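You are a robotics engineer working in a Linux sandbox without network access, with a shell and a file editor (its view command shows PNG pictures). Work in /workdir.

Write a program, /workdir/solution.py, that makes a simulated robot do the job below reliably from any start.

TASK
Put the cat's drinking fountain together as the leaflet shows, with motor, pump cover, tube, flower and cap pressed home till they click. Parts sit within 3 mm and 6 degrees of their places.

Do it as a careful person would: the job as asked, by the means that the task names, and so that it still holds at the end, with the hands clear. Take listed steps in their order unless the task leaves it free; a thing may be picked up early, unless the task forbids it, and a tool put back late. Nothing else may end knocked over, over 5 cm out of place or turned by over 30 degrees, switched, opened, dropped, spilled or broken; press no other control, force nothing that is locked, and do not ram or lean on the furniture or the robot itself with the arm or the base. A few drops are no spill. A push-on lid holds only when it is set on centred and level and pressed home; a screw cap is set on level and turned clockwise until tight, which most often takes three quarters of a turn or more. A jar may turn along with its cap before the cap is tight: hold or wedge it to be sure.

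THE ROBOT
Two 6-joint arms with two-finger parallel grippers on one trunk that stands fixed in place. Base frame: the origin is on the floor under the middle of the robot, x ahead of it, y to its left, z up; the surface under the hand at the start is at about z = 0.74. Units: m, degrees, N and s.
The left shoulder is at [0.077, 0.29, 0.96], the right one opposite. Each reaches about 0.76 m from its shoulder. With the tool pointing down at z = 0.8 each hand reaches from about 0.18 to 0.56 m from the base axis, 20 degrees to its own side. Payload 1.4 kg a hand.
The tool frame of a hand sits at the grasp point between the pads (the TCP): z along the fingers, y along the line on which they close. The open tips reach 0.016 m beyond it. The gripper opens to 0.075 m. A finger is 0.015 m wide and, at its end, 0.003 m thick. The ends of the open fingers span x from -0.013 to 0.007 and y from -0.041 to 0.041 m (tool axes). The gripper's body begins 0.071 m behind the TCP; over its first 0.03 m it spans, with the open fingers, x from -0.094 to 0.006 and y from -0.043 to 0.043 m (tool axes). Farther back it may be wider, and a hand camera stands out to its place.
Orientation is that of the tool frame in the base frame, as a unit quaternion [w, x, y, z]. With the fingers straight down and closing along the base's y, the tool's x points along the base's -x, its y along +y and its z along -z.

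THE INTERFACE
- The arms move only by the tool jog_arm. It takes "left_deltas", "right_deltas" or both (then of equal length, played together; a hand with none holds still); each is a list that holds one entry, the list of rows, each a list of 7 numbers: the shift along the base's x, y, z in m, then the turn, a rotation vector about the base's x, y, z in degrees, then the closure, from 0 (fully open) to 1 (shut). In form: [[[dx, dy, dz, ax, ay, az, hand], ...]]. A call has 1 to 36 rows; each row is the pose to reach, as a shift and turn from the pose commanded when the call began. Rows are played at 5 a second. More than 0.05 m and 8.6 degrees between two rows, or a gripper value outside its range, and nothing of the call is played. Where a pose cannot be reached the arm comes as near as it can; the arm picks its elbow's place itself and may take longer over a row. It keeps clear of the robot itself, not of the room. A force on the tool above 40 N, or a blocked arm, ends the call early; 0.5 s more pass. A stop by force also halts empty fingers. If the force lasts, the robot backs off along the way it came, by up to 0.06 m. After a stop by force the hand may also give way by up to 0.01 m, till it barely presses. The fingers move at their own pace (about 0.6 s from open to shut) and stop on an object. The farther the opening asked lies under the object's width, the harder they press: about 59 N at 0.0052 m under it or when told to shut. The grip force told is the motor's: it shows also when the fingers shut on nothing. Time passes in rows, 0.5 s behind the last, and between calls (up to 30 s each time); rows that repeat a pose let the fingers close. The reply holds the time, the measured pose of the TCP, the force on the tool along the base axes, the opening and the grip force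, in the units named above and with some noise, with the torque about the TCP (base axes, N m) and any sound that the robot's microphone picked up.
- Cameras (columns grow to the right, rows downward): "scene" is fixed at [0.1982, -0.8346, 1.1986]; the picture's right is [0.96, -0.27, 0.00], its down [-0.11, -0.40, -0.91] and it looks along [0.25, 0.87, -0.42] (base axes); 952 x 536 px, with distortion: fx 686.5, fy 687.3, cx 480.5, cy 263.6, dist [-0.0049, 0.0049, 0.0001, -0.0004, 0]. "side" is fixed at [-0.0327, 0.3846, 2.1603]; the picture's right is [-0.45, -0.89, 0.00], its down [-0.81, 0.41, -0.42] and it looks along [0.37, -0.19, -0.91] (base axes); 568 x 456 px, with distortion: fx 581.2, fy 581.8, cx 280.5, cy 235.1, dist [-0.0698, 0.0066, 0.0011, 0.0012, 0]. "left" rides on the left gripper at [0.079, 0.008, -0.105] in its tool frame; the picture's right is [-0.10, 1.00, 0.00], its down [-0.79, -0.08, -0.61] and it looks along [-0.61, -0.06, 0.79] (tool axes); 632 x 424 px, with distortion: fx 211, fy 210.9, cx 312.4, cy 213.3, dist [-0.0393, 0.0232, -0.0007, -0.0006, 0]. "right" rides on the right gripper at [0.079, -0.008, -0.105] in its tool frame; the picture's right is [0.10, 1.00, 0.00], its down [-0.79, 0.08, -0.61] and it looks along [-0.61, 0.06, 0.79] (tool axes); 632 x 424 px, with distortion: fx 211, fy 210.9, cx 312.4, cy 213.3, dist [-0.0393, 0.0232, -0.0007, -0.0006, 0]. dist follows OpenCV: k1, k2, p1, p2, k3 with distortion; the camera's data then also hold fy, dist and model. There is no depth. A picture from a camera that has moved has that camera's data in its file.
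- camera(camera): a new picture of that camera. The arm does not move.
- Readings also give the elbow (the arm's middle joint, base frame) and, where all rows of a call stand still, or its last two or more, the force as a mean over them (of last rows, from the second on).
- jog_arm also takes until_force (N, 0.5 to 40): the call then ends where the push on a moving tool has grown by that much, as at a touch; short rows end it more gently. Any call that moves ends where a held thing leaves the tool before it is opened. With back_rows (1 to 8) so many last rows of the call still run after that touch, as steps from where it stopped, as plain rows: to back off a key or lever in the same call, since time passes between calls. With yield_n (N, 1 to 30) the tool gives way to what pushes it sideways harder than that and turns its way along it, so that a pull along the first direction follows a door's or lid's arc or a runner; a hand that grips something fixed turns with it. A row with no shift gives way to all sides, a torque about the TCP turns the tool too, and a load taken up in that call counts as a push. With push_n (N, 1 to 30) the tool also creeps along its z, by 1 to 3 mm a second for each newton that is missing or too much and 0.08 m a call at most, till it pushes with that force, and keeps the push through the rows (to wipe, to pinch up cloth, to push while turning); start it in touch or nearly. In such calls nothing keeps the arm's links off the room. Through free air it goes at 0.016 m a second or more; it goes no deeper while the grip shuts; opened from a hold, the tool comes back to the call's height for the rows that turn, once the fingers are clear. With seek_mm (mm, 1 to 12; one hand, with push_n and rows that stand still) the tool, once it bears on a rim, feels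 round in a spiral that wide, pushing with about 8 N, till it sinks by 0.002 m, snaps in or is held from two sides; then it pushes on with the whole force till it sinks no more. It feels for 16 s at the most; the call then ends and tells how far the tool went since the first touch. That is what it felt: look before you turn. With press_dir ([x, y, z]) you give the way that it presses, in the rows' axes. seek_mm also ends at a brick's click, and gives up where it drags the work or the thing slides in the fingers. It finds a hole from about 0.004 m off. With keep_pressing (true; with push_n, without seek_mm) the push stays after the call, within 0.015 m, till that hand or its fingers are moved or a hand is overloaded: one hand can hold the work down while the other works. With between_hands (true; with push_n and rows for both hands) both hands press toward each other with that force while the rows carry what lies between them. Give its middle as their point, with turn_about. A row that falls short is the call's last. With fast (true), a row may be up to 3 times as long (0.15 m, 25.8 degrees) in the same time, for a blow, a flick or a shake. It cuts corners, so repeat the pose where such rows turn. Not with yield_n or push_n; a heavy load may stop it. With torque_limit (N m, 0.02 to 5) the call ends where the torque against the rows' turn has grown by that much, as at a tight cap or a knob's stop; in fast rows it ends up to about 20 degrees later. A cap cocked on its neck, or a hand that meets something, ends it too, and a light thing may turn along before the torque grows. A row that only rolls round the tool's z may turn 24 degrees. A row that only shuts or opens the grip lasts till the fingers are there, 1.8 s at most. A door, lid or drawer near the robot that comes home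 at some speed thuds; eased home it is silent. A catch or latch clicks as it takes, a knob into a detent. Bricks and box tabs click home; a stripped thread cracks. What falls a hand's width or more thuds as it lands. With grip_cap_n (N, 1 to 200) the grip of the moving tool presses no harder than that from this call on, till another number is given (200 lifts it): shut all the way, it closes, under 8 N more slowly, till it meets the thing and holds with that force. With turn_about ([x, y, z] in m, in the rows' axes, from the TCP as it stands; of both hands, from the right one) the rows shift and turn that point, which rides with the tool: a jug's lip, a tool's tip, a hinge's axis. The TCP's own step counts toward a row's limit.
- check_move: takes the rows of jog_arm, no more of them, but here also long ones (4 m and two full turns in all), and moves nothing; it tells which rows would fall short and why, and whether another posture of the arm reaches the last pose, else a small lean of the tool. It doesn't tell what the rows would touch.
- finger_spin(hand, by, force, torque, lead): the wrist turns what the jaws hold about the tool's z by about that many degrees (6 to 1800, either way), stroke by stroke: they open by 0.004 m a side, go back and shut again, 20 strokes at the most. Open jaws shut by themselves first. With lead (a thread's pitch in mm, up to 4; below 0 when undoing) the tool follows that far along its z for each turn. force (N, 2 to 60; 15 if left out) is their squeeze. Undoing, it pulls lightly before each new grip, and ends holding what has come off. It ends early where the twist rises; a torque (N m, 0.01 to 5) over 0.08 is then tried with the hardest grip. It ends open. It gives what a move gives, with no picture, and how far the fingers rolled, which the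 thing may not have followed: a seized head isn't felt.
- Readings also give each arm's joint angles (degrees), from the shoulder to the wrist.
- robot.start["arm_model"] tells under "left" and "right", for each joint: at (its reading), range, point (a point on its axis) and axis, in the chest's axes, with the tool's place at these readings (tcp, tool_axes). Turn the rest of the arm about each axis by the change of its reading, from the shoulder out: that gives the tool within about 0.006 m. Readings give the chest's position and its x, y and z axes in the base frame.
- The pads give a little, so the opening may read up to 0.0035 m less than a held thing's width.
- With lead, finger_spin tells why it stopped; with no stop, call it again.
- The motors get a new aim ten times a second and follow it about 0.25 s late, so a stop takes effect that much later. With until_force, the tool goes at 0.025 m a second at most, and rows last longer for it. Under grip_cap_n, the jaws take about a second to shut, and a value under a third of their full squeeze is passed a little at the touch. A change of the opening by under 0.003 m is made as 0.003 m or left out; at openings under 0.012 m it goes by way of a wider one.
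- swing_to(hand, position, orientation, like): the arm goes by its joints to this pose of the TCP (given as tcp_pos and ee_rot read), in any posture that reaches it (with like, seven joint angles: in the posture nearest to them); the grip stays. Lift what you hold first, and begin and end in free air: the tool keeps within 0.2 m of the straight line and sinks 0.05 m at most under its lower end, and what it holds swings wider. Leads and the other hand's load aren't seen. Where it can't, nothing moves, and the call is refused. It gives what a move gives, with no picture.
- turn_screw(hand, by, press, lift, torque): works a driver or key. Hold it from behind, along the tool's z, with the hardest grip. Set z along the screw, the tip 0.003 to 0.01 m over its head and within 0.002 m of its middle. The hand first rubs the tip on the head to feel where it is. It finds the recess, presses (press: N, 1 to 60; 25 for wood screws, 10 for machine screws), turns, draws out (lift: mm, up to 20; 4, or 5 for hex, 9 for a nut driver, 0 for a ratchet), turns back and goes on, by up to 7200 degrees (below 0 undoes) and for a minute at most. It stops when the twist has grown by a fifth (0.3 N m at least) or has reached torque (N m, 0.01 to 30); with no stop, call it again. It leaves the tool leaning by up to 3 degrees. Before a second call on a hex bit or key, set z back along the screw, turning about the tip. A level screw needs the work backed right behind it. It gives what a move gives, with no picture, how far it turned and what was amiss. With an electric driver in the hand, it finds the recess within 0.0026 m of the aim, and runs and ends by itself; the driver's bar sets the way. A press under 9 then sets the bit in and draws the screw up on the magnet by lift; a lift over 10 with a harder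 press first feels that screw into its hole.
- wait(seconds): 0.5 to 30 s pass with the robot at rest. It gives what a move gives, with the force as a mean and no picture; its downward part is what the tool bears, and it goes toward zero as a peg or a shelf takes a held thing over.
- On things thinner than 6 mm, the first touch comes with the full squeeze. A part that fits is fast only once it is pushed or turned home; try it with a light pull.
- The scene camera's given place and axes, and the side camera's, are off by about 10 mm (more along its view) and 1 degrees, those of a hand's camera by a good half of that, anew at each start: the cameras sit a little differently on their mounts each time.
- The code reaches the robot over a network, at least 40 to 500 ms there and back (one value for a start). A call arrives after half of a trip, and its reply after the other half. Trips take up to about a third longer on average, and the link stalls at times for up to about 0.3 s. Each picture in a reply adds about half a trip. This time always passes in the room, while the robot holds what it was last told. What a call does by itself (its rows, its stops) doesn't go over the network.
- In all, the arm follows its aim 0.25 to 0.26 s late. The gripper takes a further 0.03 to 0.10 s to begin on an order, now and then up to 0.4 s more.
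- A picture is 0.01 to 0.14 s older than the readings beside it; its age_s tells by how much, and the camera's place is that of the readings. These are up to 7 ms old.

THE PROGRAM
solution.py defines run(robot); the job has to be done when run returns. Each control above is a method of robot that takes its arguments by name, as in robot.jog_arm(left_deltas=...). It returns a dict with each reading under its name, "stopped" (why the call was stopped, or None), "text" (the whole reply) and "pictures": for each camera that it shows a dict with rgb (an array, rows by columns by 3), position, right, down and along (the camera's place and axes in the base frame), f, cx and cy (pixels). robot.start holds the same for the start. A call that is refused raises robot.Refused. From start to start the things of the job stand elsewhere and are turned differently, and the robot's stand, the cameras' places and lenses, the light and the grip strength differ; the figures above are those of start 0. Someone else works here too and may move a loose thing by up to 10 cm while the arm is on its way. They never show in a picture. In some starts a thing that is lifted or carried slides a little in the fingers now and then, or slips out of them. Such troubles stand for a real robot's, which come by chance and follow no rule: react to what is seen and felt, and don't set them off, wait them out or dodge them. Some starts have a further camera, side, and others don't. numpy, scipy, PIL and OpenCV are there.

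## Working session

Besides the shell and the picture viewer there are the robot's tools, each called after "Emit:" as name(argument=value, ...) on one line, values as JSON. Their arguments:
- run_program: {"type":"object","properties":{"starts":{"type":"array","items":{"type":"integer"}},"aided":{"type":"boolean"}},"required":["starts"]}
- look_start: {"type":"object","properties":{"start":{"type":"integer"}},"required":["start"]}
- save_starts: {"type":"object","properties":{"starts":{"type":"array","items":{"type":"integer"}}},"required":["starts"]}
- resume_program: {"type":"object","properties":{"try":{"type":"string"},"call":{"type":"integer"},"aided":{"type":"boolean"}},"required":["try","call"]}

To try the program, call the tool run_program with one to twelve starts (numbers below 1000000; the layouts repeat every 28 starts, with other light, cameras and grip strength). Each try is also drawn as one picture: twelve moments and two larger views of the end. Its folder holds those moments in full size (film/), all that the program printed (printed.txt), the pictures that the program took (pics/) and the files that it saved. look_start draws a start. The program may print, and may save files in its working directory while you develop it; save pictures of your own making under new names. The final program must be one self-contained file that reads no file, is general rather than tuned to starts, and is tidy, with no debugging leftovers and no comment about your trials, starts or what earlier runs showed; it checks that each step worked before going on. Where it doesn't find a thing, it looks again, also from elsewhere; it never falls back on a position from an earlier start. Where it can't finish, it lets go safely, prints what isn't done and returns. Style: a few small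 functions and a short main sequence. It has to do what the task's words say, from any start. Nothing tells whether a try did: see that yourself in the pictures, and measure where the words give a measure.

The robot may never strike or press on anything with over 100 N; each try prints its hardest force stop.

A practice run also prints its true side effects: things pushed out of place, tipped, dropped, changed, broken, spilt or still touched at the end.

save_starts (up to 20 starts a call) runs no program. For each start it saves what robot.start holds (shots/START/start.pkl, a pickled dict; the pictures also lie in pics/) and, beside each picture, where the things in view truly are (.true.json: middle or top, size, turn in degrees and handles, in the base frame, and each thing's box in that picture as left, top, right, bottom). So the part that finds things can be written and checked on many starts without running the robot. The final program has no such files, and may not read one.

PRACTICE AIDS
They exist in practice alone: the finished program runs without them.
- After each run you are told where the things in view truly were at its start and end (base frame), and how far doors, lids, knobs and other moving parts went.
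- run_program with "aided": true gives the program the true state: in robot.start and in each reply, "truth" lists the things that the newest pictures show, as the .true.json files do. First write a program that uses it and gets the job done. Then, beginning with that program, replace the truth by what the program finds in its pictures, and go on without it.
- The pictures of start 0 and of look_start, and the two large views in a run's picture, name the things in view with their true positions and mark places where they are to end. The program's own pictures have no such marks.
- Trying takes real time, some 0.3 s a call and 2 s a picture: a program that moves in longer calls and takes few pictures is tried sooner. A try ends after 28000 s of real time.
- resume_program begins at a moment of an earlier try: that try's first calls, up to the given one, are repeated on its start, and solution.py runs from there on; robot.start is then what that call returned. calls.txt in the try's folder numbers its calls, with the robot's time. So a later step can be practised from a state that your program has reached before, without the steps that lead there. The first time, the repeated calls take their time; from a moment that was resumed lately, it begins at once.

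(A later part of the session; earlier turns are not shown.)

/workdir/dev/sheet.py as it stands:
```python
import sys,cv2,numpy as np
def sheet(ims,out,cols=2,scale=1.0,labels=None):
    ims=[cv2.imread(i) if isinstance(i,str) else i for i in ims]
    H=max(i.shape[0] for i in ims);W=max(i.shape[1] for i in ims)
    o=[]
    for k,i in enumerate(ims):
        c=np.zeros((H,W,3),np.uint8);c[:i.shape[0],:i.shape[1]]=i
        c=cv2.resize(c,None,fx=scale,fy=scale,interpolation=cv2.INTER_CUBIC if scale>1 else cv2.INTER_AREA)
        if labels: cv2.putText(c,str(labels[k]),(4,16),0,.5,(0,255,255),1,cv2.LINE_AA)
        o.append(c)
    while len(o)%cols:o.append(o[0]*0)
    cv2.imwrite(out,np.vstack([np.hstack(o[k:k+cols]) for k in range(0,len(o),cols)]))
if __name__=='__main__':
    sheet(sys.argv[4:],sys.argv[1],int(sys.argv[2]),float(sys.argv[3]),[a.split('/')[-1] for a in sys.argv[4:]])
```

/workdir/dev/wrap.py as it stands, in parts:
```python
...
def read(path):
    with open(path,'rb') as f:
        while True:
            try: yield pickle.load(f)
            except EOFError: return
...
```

```bash
cd /workdir/dev; p(){ awk -v a=$2 -v b=$3 '{n=substr($1,2)+0; if(n>=a&&n<=b)print}' ../runs/$1/trace.txt | sed 's/  */ /g;s/\[ /[/g' | cut -c1-${4:-170}; }; p 012_start17 423 455 | grep -v steer | cut -c1-140; python - <<'E'
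import wrap,cv2,numpy as np
from sheet import sheet
ims=[]
for n,(name,kw,o) in enumerate(wrap.read('/workdir/runs/012_start17/log.pkl')):
    if n in(420,438,455,493) and name=='camera':
        im=list(o['pictures'].values())[0]['rgb'][::-1,::-1,::-1];im=cv2.resize(im[60:,60:580],None,fx=1.8,fy=1.8,interpolation=cv2.INTER_CUBIC);ims.append((255*(im/255)**.75).astype(np.uint8))
    elif n in(420,438,455,493):print(n,name)
sheet(ims,'../v/a.png',2)
E
```

```text
#423 look l corr [0. 0. 0. -0. 0. 0.] held 0.86 relerr [-3.6 -3.5 -0.5] foot 17.6/15 tilt 0.6/0 
#423 INSERT left [0. 0. 64.]
#423 LINE_UP left [0. 0. 64.]
#424 jog l travel [473. -0.9 912.4] lag [-2.3 0.5 -3.6] F -1.0 w 26.7 relerr [-4.1 -4.2 -1.1] foot 147.2/145 tilt 0.8/0
#425 look l corr [-2.3 -1.1 0.7 -0.2 -0.2 -0. ] held 0.84 relerr [-0.4 -2.4 -1.9] foot 148.0/145 tilt 0.8/0 basi 27/100
#427 look l corr [-0.3 -0.7 0. -0.1 -0.2 0. ] held 0.85 relerr [0. -2.4 -1.1] foot 147.2/145 tilt 0.5/0 basi 22/100
#430 look l corr [-0.2 0.1 -0.6 -0. -0.3 -0. ] held 0.84 relerr [0.7 -2.3 -1.8] foot 141.9/139 tilt 0.5/0 basi 25/100
#432 look l corr [0.5 -0.6 -0.2 -0. -0.3 0. ] held 0.84 relerr [0.4 1.9 -1.3] foot 134.4/132 tilt 0.2/0 basi 22/95
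#434 look l corr [-0.4 0.6 -0.6 -0. -0.1 -0. ] held 0.84 relerr [-0.1 -1.2 -1. ] foot 133.1/131 tilt 0.2/0 basi 28/100
#438 look l corr [0.5 -0.4 0.3 -0.1 -0.2 0.1] held 0.84 relerr [-0.1 -0.2 -0.2] foot 133.3/132 tilt 0.5/0 basi 26/100
#438 SINK left 804.0 8
#439 jog l sink [476.5 -0.1 892.1] lag [-2.6 -0. -3.7] F -1.3 w 26.7 relerr [-0.5 -0.3 -0.8] foot 126.9/125 tilt 0.5/0
#440 jog l sink [477.1 -0.5 887. ] lag [-2. -0.5 -1.8] F -0.6 w 26.7 relerr [-0.1 0.1 -0.7] foot 121.8/121 tilt 0.5/0
#441 jog l sink [477.1 -0.7 880.1] lag [-2. -0.6 -1.7] F -0.7 w 26.7 relerr [-0.1 0.3 0.2] foot 114.9/114 tilt 0.5/0
#442 jog l sink [476.9 -0.8 874. ] lag [-2.1 -0.7 -0.8] F -0.5 w 26.7 relerr [0. 0.4 -0.7] foot 108.8/108 tilt 0.4/0
#443 jog l sink [476.8 -0.9 867.4] lag [-2.3 -0.8 -0.4] F -0.4 w 26.7 relerr [0.2 0.5 -0.1] foot 102.2/101 tilt 0.4/0
#444 jog l sink [476.8 -0.7 859.6] lag [-2.3 -0.6 -1.2] F -0.6 w 26.7 relerr [0.2 0.3 -0.3] foot 94.4/93 tilt 0.4/0
#445 jog l sink [477.2 -0.3 852.9] lag [-1.9 -0.3 -0.9] F -0.6 w 26.7 relerr [-0.3 -0.1 -0.6] foot 87.7/86 tilt 0.5/0
#446 jog l sink [477.1 -0.5 845.9] lag [-1.9 -0.4 -1. ] F -0.4 w 26.7 relerr [-0.2 0.1 -0.6] foot 80.7/80 tilt 0.4/0
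#447 jog l sink [476.7 -1. 838.6] lag [-2.4 -0.9 -1.2] F -0.4 w 26.7 relerr [0.3 0.6 -0.4] foot 73.5/72 tilt 0.4/0
#448 jog l sink [476.7 -0.8 835.2] lag [-2.4 -0.7 0.2] F 4.5 w 26.7 relerr [0.3 0.4 0. ] foot 70.1/69 tilt 0.4/0
#449 jog l sink [476.9 -0.1 833.3] lag [-2.2 -0. 1.3] F 5.3 w 26.7 relerr [0.1 -0.3 0.9] foot 68.2/66 tilt 0.5/1
#450 jog l sink [477. -0.1 832.4] lag [-2.1 -0. 2.9] F 6.3 w 26.7 relerr [-0. -0.3 0.8] foot 67.3/65 tilt 0.5/2
#451 jog l sink [476.1 0. 827.5] lag [-3. 0.1 0.4] F 2.5 w 26.7 relerr [-0.1 -0.4 -0.2] foot 62.3/59 tilt 0.5/2
#452 jog l sink [476.4 -0.1 824.6] lag [-2.7 -0. 0.1] F 3.7 w 26.7 relerr [-0.4 -0.3 0.6] foot 59.5/59 tilt 0.5/0
#452 RELEASE left 38
#453 jog l set_fingers [476.8 -0.6 823. ] lag [-2.3 -0.5 -1.5] F 0.6 w 37.7 relerr [-0.8 0.2 2.2] foot 57.9/59 tilt 0.5/0
#454 jog l release [477.3 -2.2 850.5] lag [0.5 -1.6 -1.2] F -0.6 w 37.7 
#455 look l corr [0.1 1.5 4.6 0.5 0.2 -0.3] basi 751/79
#455 seated filter holder off [-0.2 -0.2 -4.5] ([0.799, 0.826], 0, -101.0) -101.0
#455 NEXT_MOVE filter[554.6 -239.1 748.1] None
#455 plan right lean 10 r 497 joints [8. 70. 43. 62. 83. -41.] to [38. -38. 67.] True
#455 PICK right filter[554.6 -239.1 748.1] [-1.4 -1.4 23.8]
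```

View /workdir/v/a.png

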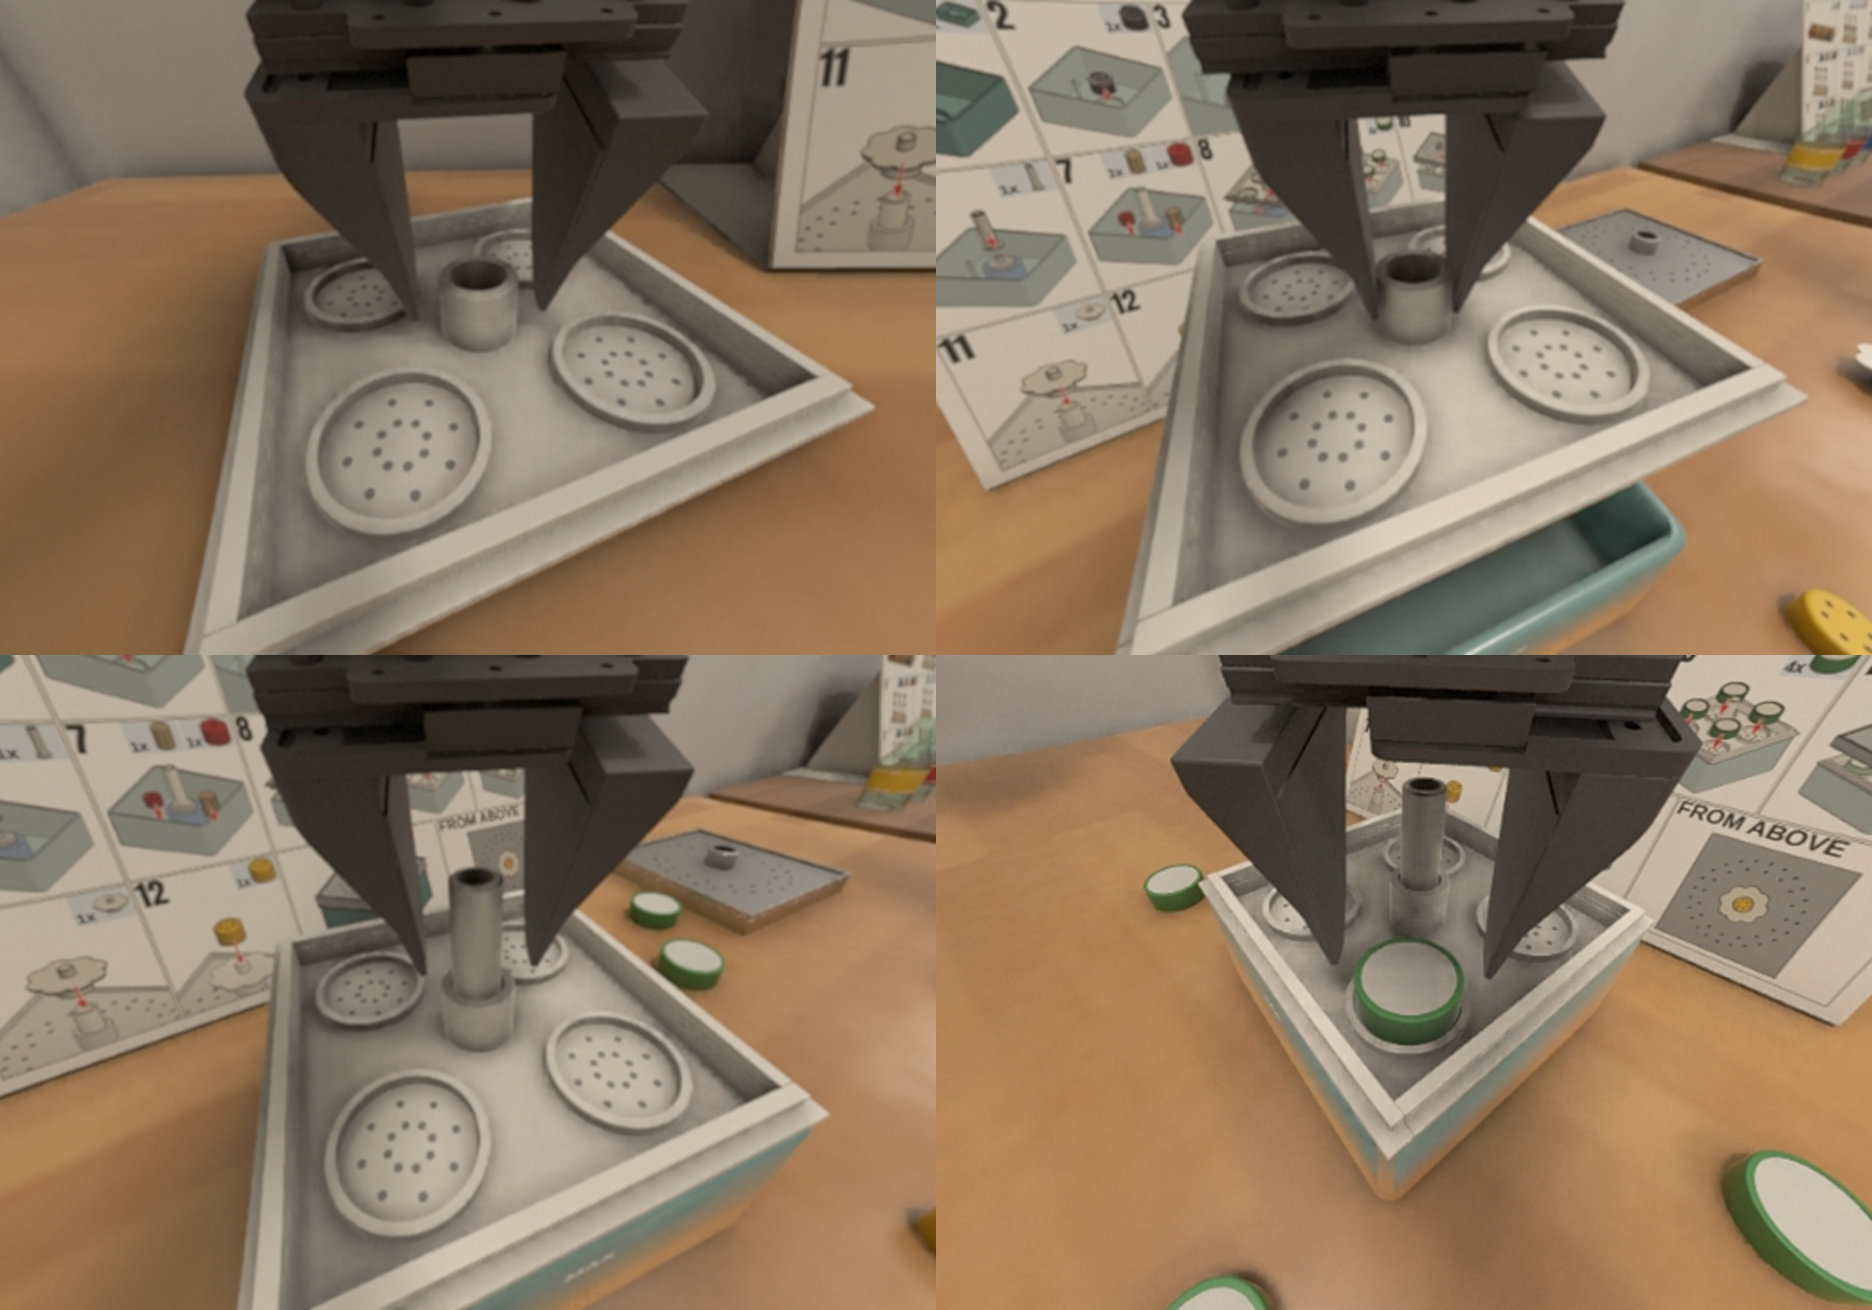

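```bash
cd /workdir; ls; wc -l src/* dev/*.py; cat src/a_*.py src/b_*.py src/c_*.py
```

```text
dev
layouts.pkl
ov.py
ov2.py
pics
runs
shots
solution.py
src
start0
v
    98 src/a_geometry.py
   215 src/b_parts.py
   195 src/c_view.py
   107 src/d_find.py
   157 src/e_arm.py
    58 src/f_survey.py
    98 src/g_clear.py
    96 src/h_world.py
   166 src/i_plan.py
   197 src/j_act.py
    68 src/k_main.py
    13 dev/c1.py
    69 dev/c2.py
     8 dev/c3.py
     7 dev/ed.py
    73 dev/f1.py
  1455 dev/fountain.py
     9 dev/g1.py
    10 dev/g2.py
    16 dev/k2.py
    53 dev/kin.py
    47 dev/lab.py
   131 dev/mod.py
    35 dev/probe7.py
    92 dev/rb.py
     9 dev/replay.py
    14 dev/sheet.py
    16 dev/show.py
    12 dev/t1.py
    12 dev/t10.py
    38 dev/t11.py
    14 dev/t12.py
    11 dev/t2.py
    30 dev/t3.py
    18 dev/t4.py
    35 dev/t5.py
    19 dev/t6.py
    19 dev/t7.py
    19 dev/t8.py
    10 dev/t9.py
    22 dev/tj.py
    13 dev/tj2.py
    50 dev/vis.py
    99 dev/wrap.py
  3933 total
"""Put the cat's drinking fountain together, step by step as its leaflet shows.

The hand cameras find each part by colour and outline. The arms' readings are some millimetres
off, so every grasp and every insertion is aimed from pictures that show the part together with
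the fingers or with its seat. Lengths are in millimetres and poses are 4 x 4 matrices.
"""
import re
from collections import namedtuple
from dataclasses import dataclass
from functools import cache

import cv2
import numpy as np
from numpy.linalg import inv, norm
from scipy import ndimage
from scipy.optimize import least_squares
from scipy.spatial.transform import Rotation

TABLE = 740.0


class Trouble(Exception):
    """A step did not work."""


class Moved(Trouble):
    """A thing is elsewhere than was planned for."""


class Lost(Trouble):
    """A thing is not to be seen."""


# ---------------------------------------------------------------- poses

def shift(x=0.0, y=0.0, z=0.0):
    pose = np.eye(4)
    pose[:3, 3] = x, y, z
    return pose


def turn(axis, degrees):
    """The turn about an axis ('x', 'y' or 'z'), or one for each of many angles."""
    angle = np.radians(degrees)
    i, j = {'x': (1, 2), 'y': (2, 0), 'z': (0, 1)}[axis]
    pose = np.tile(np.eye(4), np.shape(angle) + (1, 1))
    pose[..., i, i] = pose[..., j, j] = np.cos(angle)
    pose[..., j, i], pose[..., i, j] = np.sin(angle), -np.sin(angle)
    return pose


def twist(step):
    """The pose that is shifted by step[:3] and turned by step[3:] (a rotation vector, degrees)."""
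    pose = shift(*step[:3])
    pose[:3, :3] = Rotation.from_rotvec(step[3:], degrees=True).as_matrix()
    return pose


def step_between(start, end):
    """The shift and the turn (a rotation vector, degrees) that lead from one pose to another."""
    rotation = Rotation.from_matrix(end[:3, :3] @ start[:3, :3].T)
    return np.r_[end[:3, 3] - start[:3, 3], rotation.as_rotvec(degrees=True)]


def shifted(poses, by):
    poses = np.array(poses)
    poses[..., :3, 3] += by
    return poses


def raised(poses, by):
    return shifted(poses, [0, 0, by])


def stepped(pose, step):
    """The pose after a shift and a turn about its own origin, both in the base frame."""
    result = shifted(pose, step[:3])
    result[:3, :3] = twist(step)[:3, :3] @ pose[:3, :3]
    return result


def apply(pose, points):
    return points @ np.swapaxes(pose[..., :3, :3], -1, -2) + (pose[:3, 3] if pose.ndim == 2 else pose[..., None, :3, 3])


def unit(vectors):
    return vectors / (norm(vectors, axis=-1, keepdims=True) + 1e-12)


def angle_of(y, x):
    return np.degrees(np.arctan2(y, x))


def pointing(heading, lean):
    """The tool's orientation: fingers down, leaning forward along a heading, closing level."""
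    return turn('z', heading) @ turn('y', 180.0 - np.asarray(lean))


# ---------------------------------------------------------------- the parts

# A solid is a ring or a square frame; a rim is an edge that shows in pictures. A rim's side is
# +1 where the face inside it is the brighter one, -1 where the face outside is, else 0.
Solid = namedtuple('Solid', 'colour inner outer low high x y square', defaults=(0, 0, False))
Rim = namedtuple('Rim', 'radius height side x y shape', defaults=(0, 0, 0, 'round'))


@dataclass(frozen=True, eq=False)
class Kind:
    name: str
    solids: list
    rims: list
    width: float = 0        # across the place where it is gripped
    grip: float = 0         # how far over its foot the fingertips stay
    mouth: float = 0        # height of its foot over the table when it meets its seat
    home: float = 0         # the same when it is home
    drop: float = 0         # how far over that it is let go, where the fingers have no room
    seats: tuple = ((0, 0),)
    clicks: bool = False
    turns: tuple = (0,)     # turns about the upright that colour alone does not tell apart

    @property
    def radius(self):
        return max(solid.outer for solid in self.solids)

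    @property
    def height(self):
        return max(solid.high for solid in self.solids)

    @property
    def square(self):
        return self.solids[0].square


CORNERS = ((38, 38), (-38, 38), (-38, -38), (38, -38))
BASIN = Kind(
    'basin',
    [Solid('teal', 75.8, 79.5, 0, 69.5, square=True), Solid('teal', 0, 79.5, 0, 8, square=True),
     Solid('teal', 20.6, 24.5, 7, 14.3), Solid('teal', 14.9, 17.9, 7, 16.3, 50), Solid('teal', 0, 2.9, 7, 48, -50)],
    [Rim(79.5, 1, shape='square'), Rim(77.3, 68, shape='bead'), Rim(21, 12.7, -1), Rim(24.5, 14, 1),
     Rim(24.5, 8, -1), Rim(20.6, 8, 1), Rim(14.9, 16.3, -1, 50), Rim(17.9, 16.3, 1, 50), Rim(17.9, 8, -1, 50),
     Rim(14.9, 8, 1, 50), Rim(2.9, 48, 1, -50)],
    width=4, grip=50, turns=(0, 90, 180, 270))
MOTOR = Kind(
    'motor', [Solid('black', 6.9, 20, 0, 24), Solid('black', 6.9, 16.5, 23, 30)],
    [Rim(19.8, .7), Rim(20, 24), Rim(16.5, 29.5), Rim(6.9, 29.5, -1)],
    width=40, grip=12, mouth=14.5, home=8, clicks=True)
ROTOR = Kind(
    'rotor', [Solid('pale', 0, 11.5, 16.5, 29), Solid('black', 0, 6, 0, 17)],
    [Rim(6, 0), Rim(11.5, 16.5, 1), Rim(11.5, 29, 1, shape='blades')],
    width=23, grip=20, mouth=38, home=20.5, turns=(0, 15, 30))
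COVER = Kind(
    'pump cover', [Solid('grey', 0, 20, 0, 22), Solid('grey', 3.2, 6, 21, 34)],
    [Rim(20, .3), Rim(19.8, 22), Rim(6, 22.3, -1), Rim(5.7, 33.4), Rim(3.2, 34, -1)],
    width=40, grip=8, mouth=49.5, home=32, clicks=True)
SLEEVE = Kind(
    'sleeve', [Solid('blue', 20.6, 28, 0, 32)],
    [Rim(28, .4), Rim(27.8, 32), Rim(20.6, 32, -1)],
    width=56, grip=17, mouth=54, home=14.8)
TUBE = Kind(
    'tube', [Solid('pale', 6.3, 9, 2, 76), Solid('white', 6.3, 14, 0, 3)],
    [Rim(14, 0), Rim(14, 3), Rim(9, 75.3), Rim(6.3, 76), Rim(7.2, 0)],
    width=18, grip=50, mouth=66, home=54, clicks=True)
CARTRIDGE = Kind(
    'cartridge', [Solid('beige', 0, 14, 0, 42)],
    [Rim(14, 1), Rim(13.7, 41.5)],
    width=28, grip=32, mouth=16.3, home=8, seats=((50, 0),))
FLOAT = Kind(
    'float', [Solid('red', 3.6, 12.9, 0, 18)],
    [Rim(12.8, 0), Rim(12.9, 18), Rim(3.6, 18, -1)],
    width=26, grip=8, mouth=48, home=8, drop=25, seats=((-50, 0),))
HOLDER = Kind(
    'filter holder',
    [Solid('pale', 70.5, 75.4, 0, 18, square=True), Solid('white', 75, 80, 6, 9, square=True),
     Solid('white', 0, 75, 0, 3, square=True), Solid('white', 10, 14, 2, 26.6)]
    + [Solid('white', 21.6, 24.5, 2, 7, x, y) for x, y in CORNERS],
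    [Rim(80, 9, shape='square'), Rim(75.4, 18, 1, shape='square'), Rim(70.5, 18, -1, shape='square'),
     Rim(10, 26.6, -1), Rim(14, 26.6, 1), Rim(14, 3, -1)]
    + [Rim(radius, 7, side, x, y) for x, y in CORNERS for radius, side in ((21.6, -1), (24.5, 1))],
    width=28, grip=10, mouth=130, home=64)
FILTER = Kind(
    'filter', [Solid('white', 0, 17.8, 0, 16.7), Solid('green', 17.8, 20.6, 0, 16.6)],
    [Rim(20.6, .8), Rim(20.6, 16.6), Rim(17.8, 16.7, 1)],
    width=42, grip=7, mouth=71, home=67, seats=CORNERS)
DISH = Kind(
    'dish',
    [Solid('grey', 78, 80, 0, 21, square=True), Solid('grey', 0, 80, 0, 17.7, square=True),
     Solid('grey', 10, 14, 17, 35)],
    [Rim(80, 21, shape='square'), Rim(78, 21, shape='square'), Rim(80, 0, shape='square'),
     Rim(10, 35.3, -1), Rim(14, 35), Rim(14, 17.8)],
    width=28, grip=21, mouth=115, home=74)
FLOWER = Kind(
    'flower', [Solid('white', 0, 26.5, 15, 18.6), Solid('white', 0, 13.3, 0, 16), Solid('white', 0, 5.35, 18, 26.7)],
    [Rim(28, 18.6, shape='petals'), Rim(5.35, 26.7), Rim(5.35, 18.8, -1), Rim(13.3, 0)],
    width=11, grip=20, mouth=130, home=115, clicks=True, turns=(0, 15, 30))
CAP = Kind(
    'cap', [Solid('yellow', 0, 11, 0, 15.5)],
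    [Rim(11, 0), Rim(10.8, 15.2)],
    width=22, grip=4.5, mouth=142, home=134, clicks=True)
STEPS = [MOTOR, ROTOR, COVER, SLEEVE, TUBE, CARTRIDGE, FLOAT, HOLDER] + [FILTER] * 4 + [DISH, FLOWER, CAP]


@dataclass(eq=False)
class Thing:
    kind: Kind
    pose: np.ndarray        # of the middle of its foot, z along its axis

    @property
    def middle(self):
        return apply(self.pose, np.array([0, 0, self.kind.height / 2]))

    @property
    def lying(self):
        return abs(self.pose[2, 2]) < .6

    def edges(self, eye):
        """Its edges, in its own frame, for an eye there: points, directions along and outward, sides."""
        pieces = ([rim_points(rim, eye) for rim in self.kind.rims]
                  + [flank_points(solid, eye) for solid in self.kind.solids])
        return map(np.concatenate, zip(*pieces))


def spread(solid, flat):
    """How far points (x, y) lie from a solid's axis, in its own sense: round or square."""
    x, y = flat[..., 0] - solid.x, flat[..., 1] - solid.y
    return np.maximum(abs(x), abs(y)) if solid.square else np.hypot(x, y)


def outside(solid, points):
    """How far points (in the thing's frame) lie outside a solid, taken without its hole."""
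    return np.maximum(spread(solid, points) - solid.outer, abs(points[..., 2] - (solid.low + solid.high) / 2)
                      - (solid.high - solid.low) / 2)


def resting(kind, lying=False):
    """The pose of a part that rests on the table with its middle over the origin."""
    if not lying:
        return shift(z=TABLE)
    corners = np.array([(side * solid.outer, 0, z - kind.height / 2) for solid in kind.solids
                        for z in (solid.low, solid.high) for side in (-1, 1)])
    tips = turn('y', np.arange(65, 116))
    depths = apply(tips, corners)[..., 2].min(1)
    return shift(z=TABLE - depths.max()) @ tips[depths.argmax()] @ shift(z=-kind.height / 2)


def hits(solid, points, eye, slack):
    """Which lines of sight from the points to the eye pass through the solid, shrunk by slack."""
    way = eye - points
    way = np.where(abs(way) < 1e-6, 1e-6, way)
    reach = solid.outer - slack
    a = ([solid.x - reach, solid.y - reach, solid.low + slack] - points) / way
    b = ([solid.x + reach, solid.y + reach, solid.high - slack] - points) / way
    first, last = np.maximum(np.minimum(a, b).max(1), 0), np.minimum(np.maximum(a, b).min(1), 1)
    nearest = (([solid.x, solid.y] - points[:, :2]) * way[:, :2]).sum(1) / (way[:, :2] ** 2).sum(1)
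    at_first, at_last, at_nearest = (spread(solid, points + way * t[:, None])
                                     for t in (first, last, np.clip(nearest, first, last)))
    inside_hole = np.maximum(at_first, at_last) < solid.inner + slack if solid.inner else False
    return (last > first) & (solid.square | (at_nearest < reach)) & ~np.asarray(inside_hole)


def rim_points(rim, eye):
    """Points along a rim with their outward directions."""
    radius, spacing = rim.radius, 2.5
    if rim.shape in ('square', 'bead'):
        along = np.arange(10 - radius, radius - 9, spacing)
        outward, sides = np.tile([1.0, 0, 0], (len(along), 1)), 4
        points = np.c_[np.full(len(along), radius), along, 0 * along]
    elif rim.shape == 'petals':
        arc = np.radians(np.arange(-40, 41, 16))
        outward, sides = np.c_[np.cos(arc), np.sin(arc), 0 * arc], 8
        points = 10 * outward + [radius - 10, 0, 0]
    elif rim.shape == 'blades':
        along, face = np.tile([5.5, 7, 8.5, 10], 2), np.repeat([1.0, -1], 4)
        outward, sides = np.c_[0 * face, face, 0 * face], 8
        points = np.c_[along, .7 * face, 0 * face]
    else:
        outward, sides = np.array([[1.0, 0, 0]]), max(12, int(2 * np.pi * radius / spacing))
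        points = radius * outward
    turns = turn('z', np.arange(sides) * 360 / sides)
    points = apply(turns, points).reshape(-1, 3) + [rim.x, rim.y, rim.height]
    outward = apply(turns, outward).reshape(-1, 3)
    along = np.cross([0, 0, 1], outward)
    if rim.shape == 'bead':
        upward = unit(np.cross(along, eye - points))
        points = points + 1.8 * upward * np.sign(upward[:, 2:])
    return points, along, outward, np.full(len(points), rim.side)


def flank_points(solid, eye):
    """Points along the two lines where a round solid's wall turns away from the eye."""
    toward = eye[:2] - [solid.x, solid.y]
    heights = np.arange(solid.low + 2.5, solid.high - 1, 1.8)
    if solid.square or norm(toward) < 1.2 * solid.outer or len(heights) < 4:
        heights = heights[:0]
    spread_by = np.arccos(min(1, solid.outer / (norm(toward) + 1e-9)))
    arc = np.repeat(np.arctan2(toward[1], toward[0]) + np.array([spread_by, -spread_by]), len(heights))
    outward = np.c_[np.cos(arc), np.sin(arc), 0 * arc]
    points = solid.outer * outward + np.c_[solid.x + 0 * arc, solid.y + 0 * arc, np.tile(heights, 2)]
    return points, 0 * points + [0, 0, 1], outward, 0 * arc


def hidden(points, eye, things, owner=None):
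    """Which points the things hide from the eye."""
    behind = np.zeros(len(points), bool)
    rays = unit(points - eye)
    for thing in things:
        near = norm(np.cross(rays, thing.middle - eye), axis=1) < 1.5 * thing.kind.radius + thing.kind.height / 2
        if near.any():
            frame = inv(thing.pose)
            for solid in thing.kind.solids:
                behind[near] |= hits(solid, apply(frame, points[near]), apply(frame, eye), .6 if thing is owner else -.5)
    return behind



# ---------------------------------------------------------------- pictures

# The two edges of a finger that its camera sees against the room (tool axes, y from the pad).
FINGER_OUTER = np.array([(5.6, 2.4, 15.8), (5.7, 5.4, -.3), (5.8, 7.4, -11.6), (5.9, 12.9, -25.1),
                         (5.9, 18.7, -38.8), (5.9, 22.3, -47.7)])
FINGER_INNER = np.array([(6, .3, 16), (-5, 0, 15.7), (-13.2, .1, 7.1), (-18.5, .1, .8), (-31.3, 1, -13),
                         (-41.1, 1.6, -24)])
FINGER_ROOT = np.array([(7, 0, -68), (7, 23, -53), (7, 23, -68), (-94, 0, -68), (-94, 8, -68)])
PALM = np.array([(x, y, z) for x in (8, -90) for y in (-50, 50) for z in (-64, -110)])
TONES = np.float32([(1 / 3, .82, .47), (1 / 3, 0, -.94), (1 / 3, -.82, .47)])     # to brightness and two hues


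def both_fingers(points, opening):
    points = points + [0, opening / 2, 0]
    return [points, points * [1, -1, 1]]


@dataclass(eq=False)
class Fingers:
    pose: np.ndarray
    opening: float

    def edges(self, eye):
        pieces = []
        for line, outward in ((FINGER_OUTER, 1), (FINGER_INNER, -1)):
            for points, sign in zip(both_fingers(line, self.opening), (outward, -outward)):
                along = np.diff(points, axis=0)
                pieces += [(points[:-1] + share * along, unit(along), 0 * along + [0, sign, 0], 0 * along[:, 0] - 1)
                           for share in (.1, .3, .5, .7, .9)]
        return map(np.concatenate, zip(*pieces))


def sample(image, pixels, how=cv2.INTER_LINEAR):
    """An image's values at pixels (an array of rows of them)."""
    pixels = np.clip(pixels, -9, 9999).astype(np.float32)
    return cv2.remap(image, pixels, None, how, borderMode=cv2.BORDER_REPLICATE)


def contrast(before, after, side):
    """How strong the edges between two samples are; nothing where the wrong side is the brighter."""
    change = after - before
    return np.sqrt(np.einsum('...i,...i', change, change)) * (change[..., 0] * side <= 0)


def outline_mask(shape, pixel_sets):
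    mask = np.zeros(shape[:2], np.uint8)
    for pixels in pixel_sets:
        cv2.fillConvexPoly(mask, cv2.convexHull(np.round(np.clip(pixels, -9999, 9999)).astype(np.int32)), 1)
    return mask


class View:
    """A hand camera's picture, with the best guess of where the tool truly was."""

    def __init__(self, picture, tool, mount, opening=None):
        self.tool, self.mount = tool, mount
        self.focal = np.array([picture['f'], picture.get('fy', picture['f'])])
        self.centre = np.array([picture['cx'], picture['cy']])
        self.lens = np.array(picture.get('dist', [0] * 5), float)
        self.rgb = np.asarray(picture['rgb'], np.float32)
        self.smooth = cv2.GaussianBlur(self.rgb @ TONES / self.rgb.mean(), (0, 0), .6)
        covers = [] if opening is None else both_fingers(np.r_[FINGER_OUTER, FINGER_INNER, FINGER_ROOT], opening) + [PALM]
        mask = outline_mask(self.rgb.shape, [self.project(apply(tool, points)) for points in covers])
        mask[[0, -1]] = mask[:, [0, -1]] = 1
        self.clear = 1 - cv2.dilate(mask, np.ones((5, 5), np.uint8))

    @property
    def eye(self):
        return apply(self.tool, self.mount[:3, 3])

    def project(self, points):
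        points = apply(inv(self.tool @ self.mount), points)
        depth = np.maximum(points[..., 2], .3 * np.hypot(points[..., 0], points[..., 1]) + 1e-6)
        x, y = points[..., 0] / depth, points[..., 1] / depth
        k1, k2, p1, p2, k3 = self.lens
        r = x * x + y * y
        stretch = 1 + r * (k1 + r * (k2 + r * k3))
        bent = [x * stretch + 2 * p1 * x * y + p2 * (r + 2 * x * x), y * stretch + 2 * p2 * x * y + p1 * (r + 2 * y * y)]
        return np.stack(bent, -1) * self.focal + self.centre

    def shows(self, points):
        return sample(self.clear, self.project(points)[None], cv2.INTER_NEAREST)[0] > 0

    def find_edges(self, pixels, normals, side, reach):
        """How far along their normals the picture's edges lie from the pixels, and how sure each is."""
        steps = np.arange(-reach - 1, reach + 1.1, .5)
        lines = pixels[:, None] + normals[:, None] * steps[:, None]
        beside = (normals[:, ::-1] * [1, -1])[:, None]
        profile = sum(sample(self.smooth, lines + k * beside, cv2.INTER_CUBIC) for k in (-1, 0, 1)) / 3
        strength = contrast(profile[:, :-2], profile[:, 2:], side[:, None])
        low, middle, high, steps = strength[:, :-2], strength[:, 1:-1], strength[:, 2:], steps[2:-2]
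        score = (middle >= np.maximum(low, high)) * np.minimum(middle, .15) * np.exp(-(steps / reach) ** 2)
        best = np.arange(len(pixels)), score.argmax(1)
        low, middle, high = low[best], middle[best], high[best]
        offset = steps[best[1]] + np.clip(.25 * (low - high) / np.minimum(low - 2 * middle + high, -1e-9), -.25, .25)
        return offset, np.clip((middle - .012) / .05, 0, 1) * (score[best] > 0)


# ---------------------------------------------------------------- fitting outlines to a picture

# Things that move as one: the frame of their freedom, and how far they may be off in it (mm, degrees).
Body = namedtuple('Body', 'things frame doubt')
Edges = namedtuple('Edges', 'points normals side weight')
Match = namedtuple('Match', 'count share')


def visible_edges(view, thing, scene):
    points, along, outward, side = thing.edges(apply(inv(thing.pose), view.eye))
    keep = view.shows(apply(thing.pose, points))
    keep[keep] = ~hidden(apply(thing.pose, points[keep]), view.eye, scene, thing)
    at, ahead, outside = view.project(apply(thing.pose, np.array([points, points + .1 * along, points + .1 * outward])))
    normals = unit(ahead - at)[:, ::-1] * [1, -1]
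    normals *= np.where(((outside - at) * normals).sum(1) < 0, -1, 1)[:, None]
    return Edges(points[keep], normals[keep], side[keep], np.minimum(6 * norm(ahead - at, axis=1), 1.5)[keep])


def gather(edges, things):
    """The edges of several things as one set, in the base frame."""
    placed = [edges[thing]._replace(points=apply(thing.pose, edges[thing].points)) for thing in things]
    return Edges(*map(np.concatenate, zip(*placed)))


def best_shift(view, edges, frame, doubt):
    """The shift in a frame, within two and a half times the doubt, that lays the edges best on the picture's."""
    points, normals, side, _ = (values[::len(edges.points) // 160 + 1] for values in edges)
    if len(points) < 8 or max(doubt) < 1.5:
        return np.zeros(3)
    spacing = 1.2 if min(doubt) < 1.5 else 2.0
    counts = [int(2.5 * value / spacing) * (value >= 1.5) for value in doubt]
    shifts = spacing * np.stack(np.meshgrid(*[np.arange(-n, n + 1) for n in counts]), -1).reshape(-1, 3)
    pixels = view.project(points + (shifts @ frame[:3, :3].T)[:, None])
    across, along = (np.minimum(contrast(sample(view.smooth, pixels - 1.5 * way), sample(view.smooth, pixels + 1.5 * way), sign), .3)
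                     for way, sign in ((normals, side), (normals[:, ::-1] * [1, -1], 0)))
    score = (across - .7 * along).mean(1) - .001 * ((shifts / np.maximum(doubt, 1.5)) ** 2).sum(1)
    return shifts[score.argmax()]


def fit(view, bodies, scene, tool_doubt=(0,) * 6, search=True):
    """Moves the bodies and the view's tool till the outlines lie on the picture's edges.

    Tells for each thing how many of its edge points should show, and which share of them does.
    """
    things = list(dict.fromkeys(thing for body in bodies for thing in body.things))
    bodies = [Body(things, view.tool, tool_doubt)] + bodies
    doubt = np.maximum([body.doubt for body in bodies], 1e-3)
    moved = np.zeros(doubt.shape)

    def move(index, step):
        moved[index] += step
        frame = bodies[index].frame
        motion = frame @ twist(step) @ inv(frame)
        if index == 0:
            view.tool = inv(motion) @ view.tool
        else:
            for thing in bodies[index].things:
                thing.pose = motion @ thing.pose

    edges = {thing: visible_edges(view, thing, scene) for thing in things}
    if search:
        for index, body in enumerate(bodies):
            move(index, np.r_[best_shift(view, gather(edges, body.things), body.frame, doubt[index, :3]), 0, 0, 0])
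        edges = {thing: visible_edges(view, thing, scene) for thing in things}
    owner = np.repeat(np.arange(len(things)), [len(edges[thing].side) for thing in things])
    if len(owner) == 0:
        return dict.fromkeys(things, Match(0, 0))
    members = [np.isin(owner, [things.index(thing) for thing in body.things])[:, None] for body in bodies]
    for reach in (4, 3, 2, 1.5, 1.5):
        points, normals, side, worth = gather(edges, things)
        pixels = view.project(points)
        offset, sure = view.find_edges(pixels, normals, side, reach)
        slope = ((view.project(points + .01 * np.eye(3)[:, None]) - pixels) * normals).sum(-1).T / .01
        effect = np.hstack([member * np.c_[slope @ body.frame[:3, :3],
                                           np.radians(np.cross(points - body.frame[:3, 3], slope) @ body.frame[:3, :3])]
                            for member, body in zip(members, bodies)])
        steps, firmness = np.zeros(doubt.size), doubt.ravel() ** -2
        for _ in range(3):
            weight = worth * sure / (1 + ((offset - effect @ steps) * 3 / reach) ** 2)
            steps = np.linalg.solve(effect.T * weight @ effect + np.diag(firmness),
                                    effect.T @ (weight * offset) - firmness * moved.ravel())
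        for index, step in enumerate(steps.reshape(-1, 6)):
            move(index, step)
    met = sure * (abs(offset) < .8)
    return {thing: Match((owner == k).sum(), met[owner == k].sum() / max(1, (owner == k).sum()))
            for k, thing in enumerate(things)}


def true_mount(picture, tool, opening):
    """Where a camera sits on its gripper, from where it shows the fingers."""
    camera = shift(*1000 * np.array(picture['position']))
    camera[:3, :3] = Rotation.from_matrix(np.transpose([picture[key] for key in ('right', 'down', 'along')])).as_matrix()
    view, fingers = View(picture, tool, inv(tool) @ camera), Fingers(tool, opening)
    match = fit(view, [Body([fingers], camera, (5.5, 5.5, 5.5, .5, .5, .5))], [])[fingers]
    return inv(fingers.pose) @ camera, match.share
```

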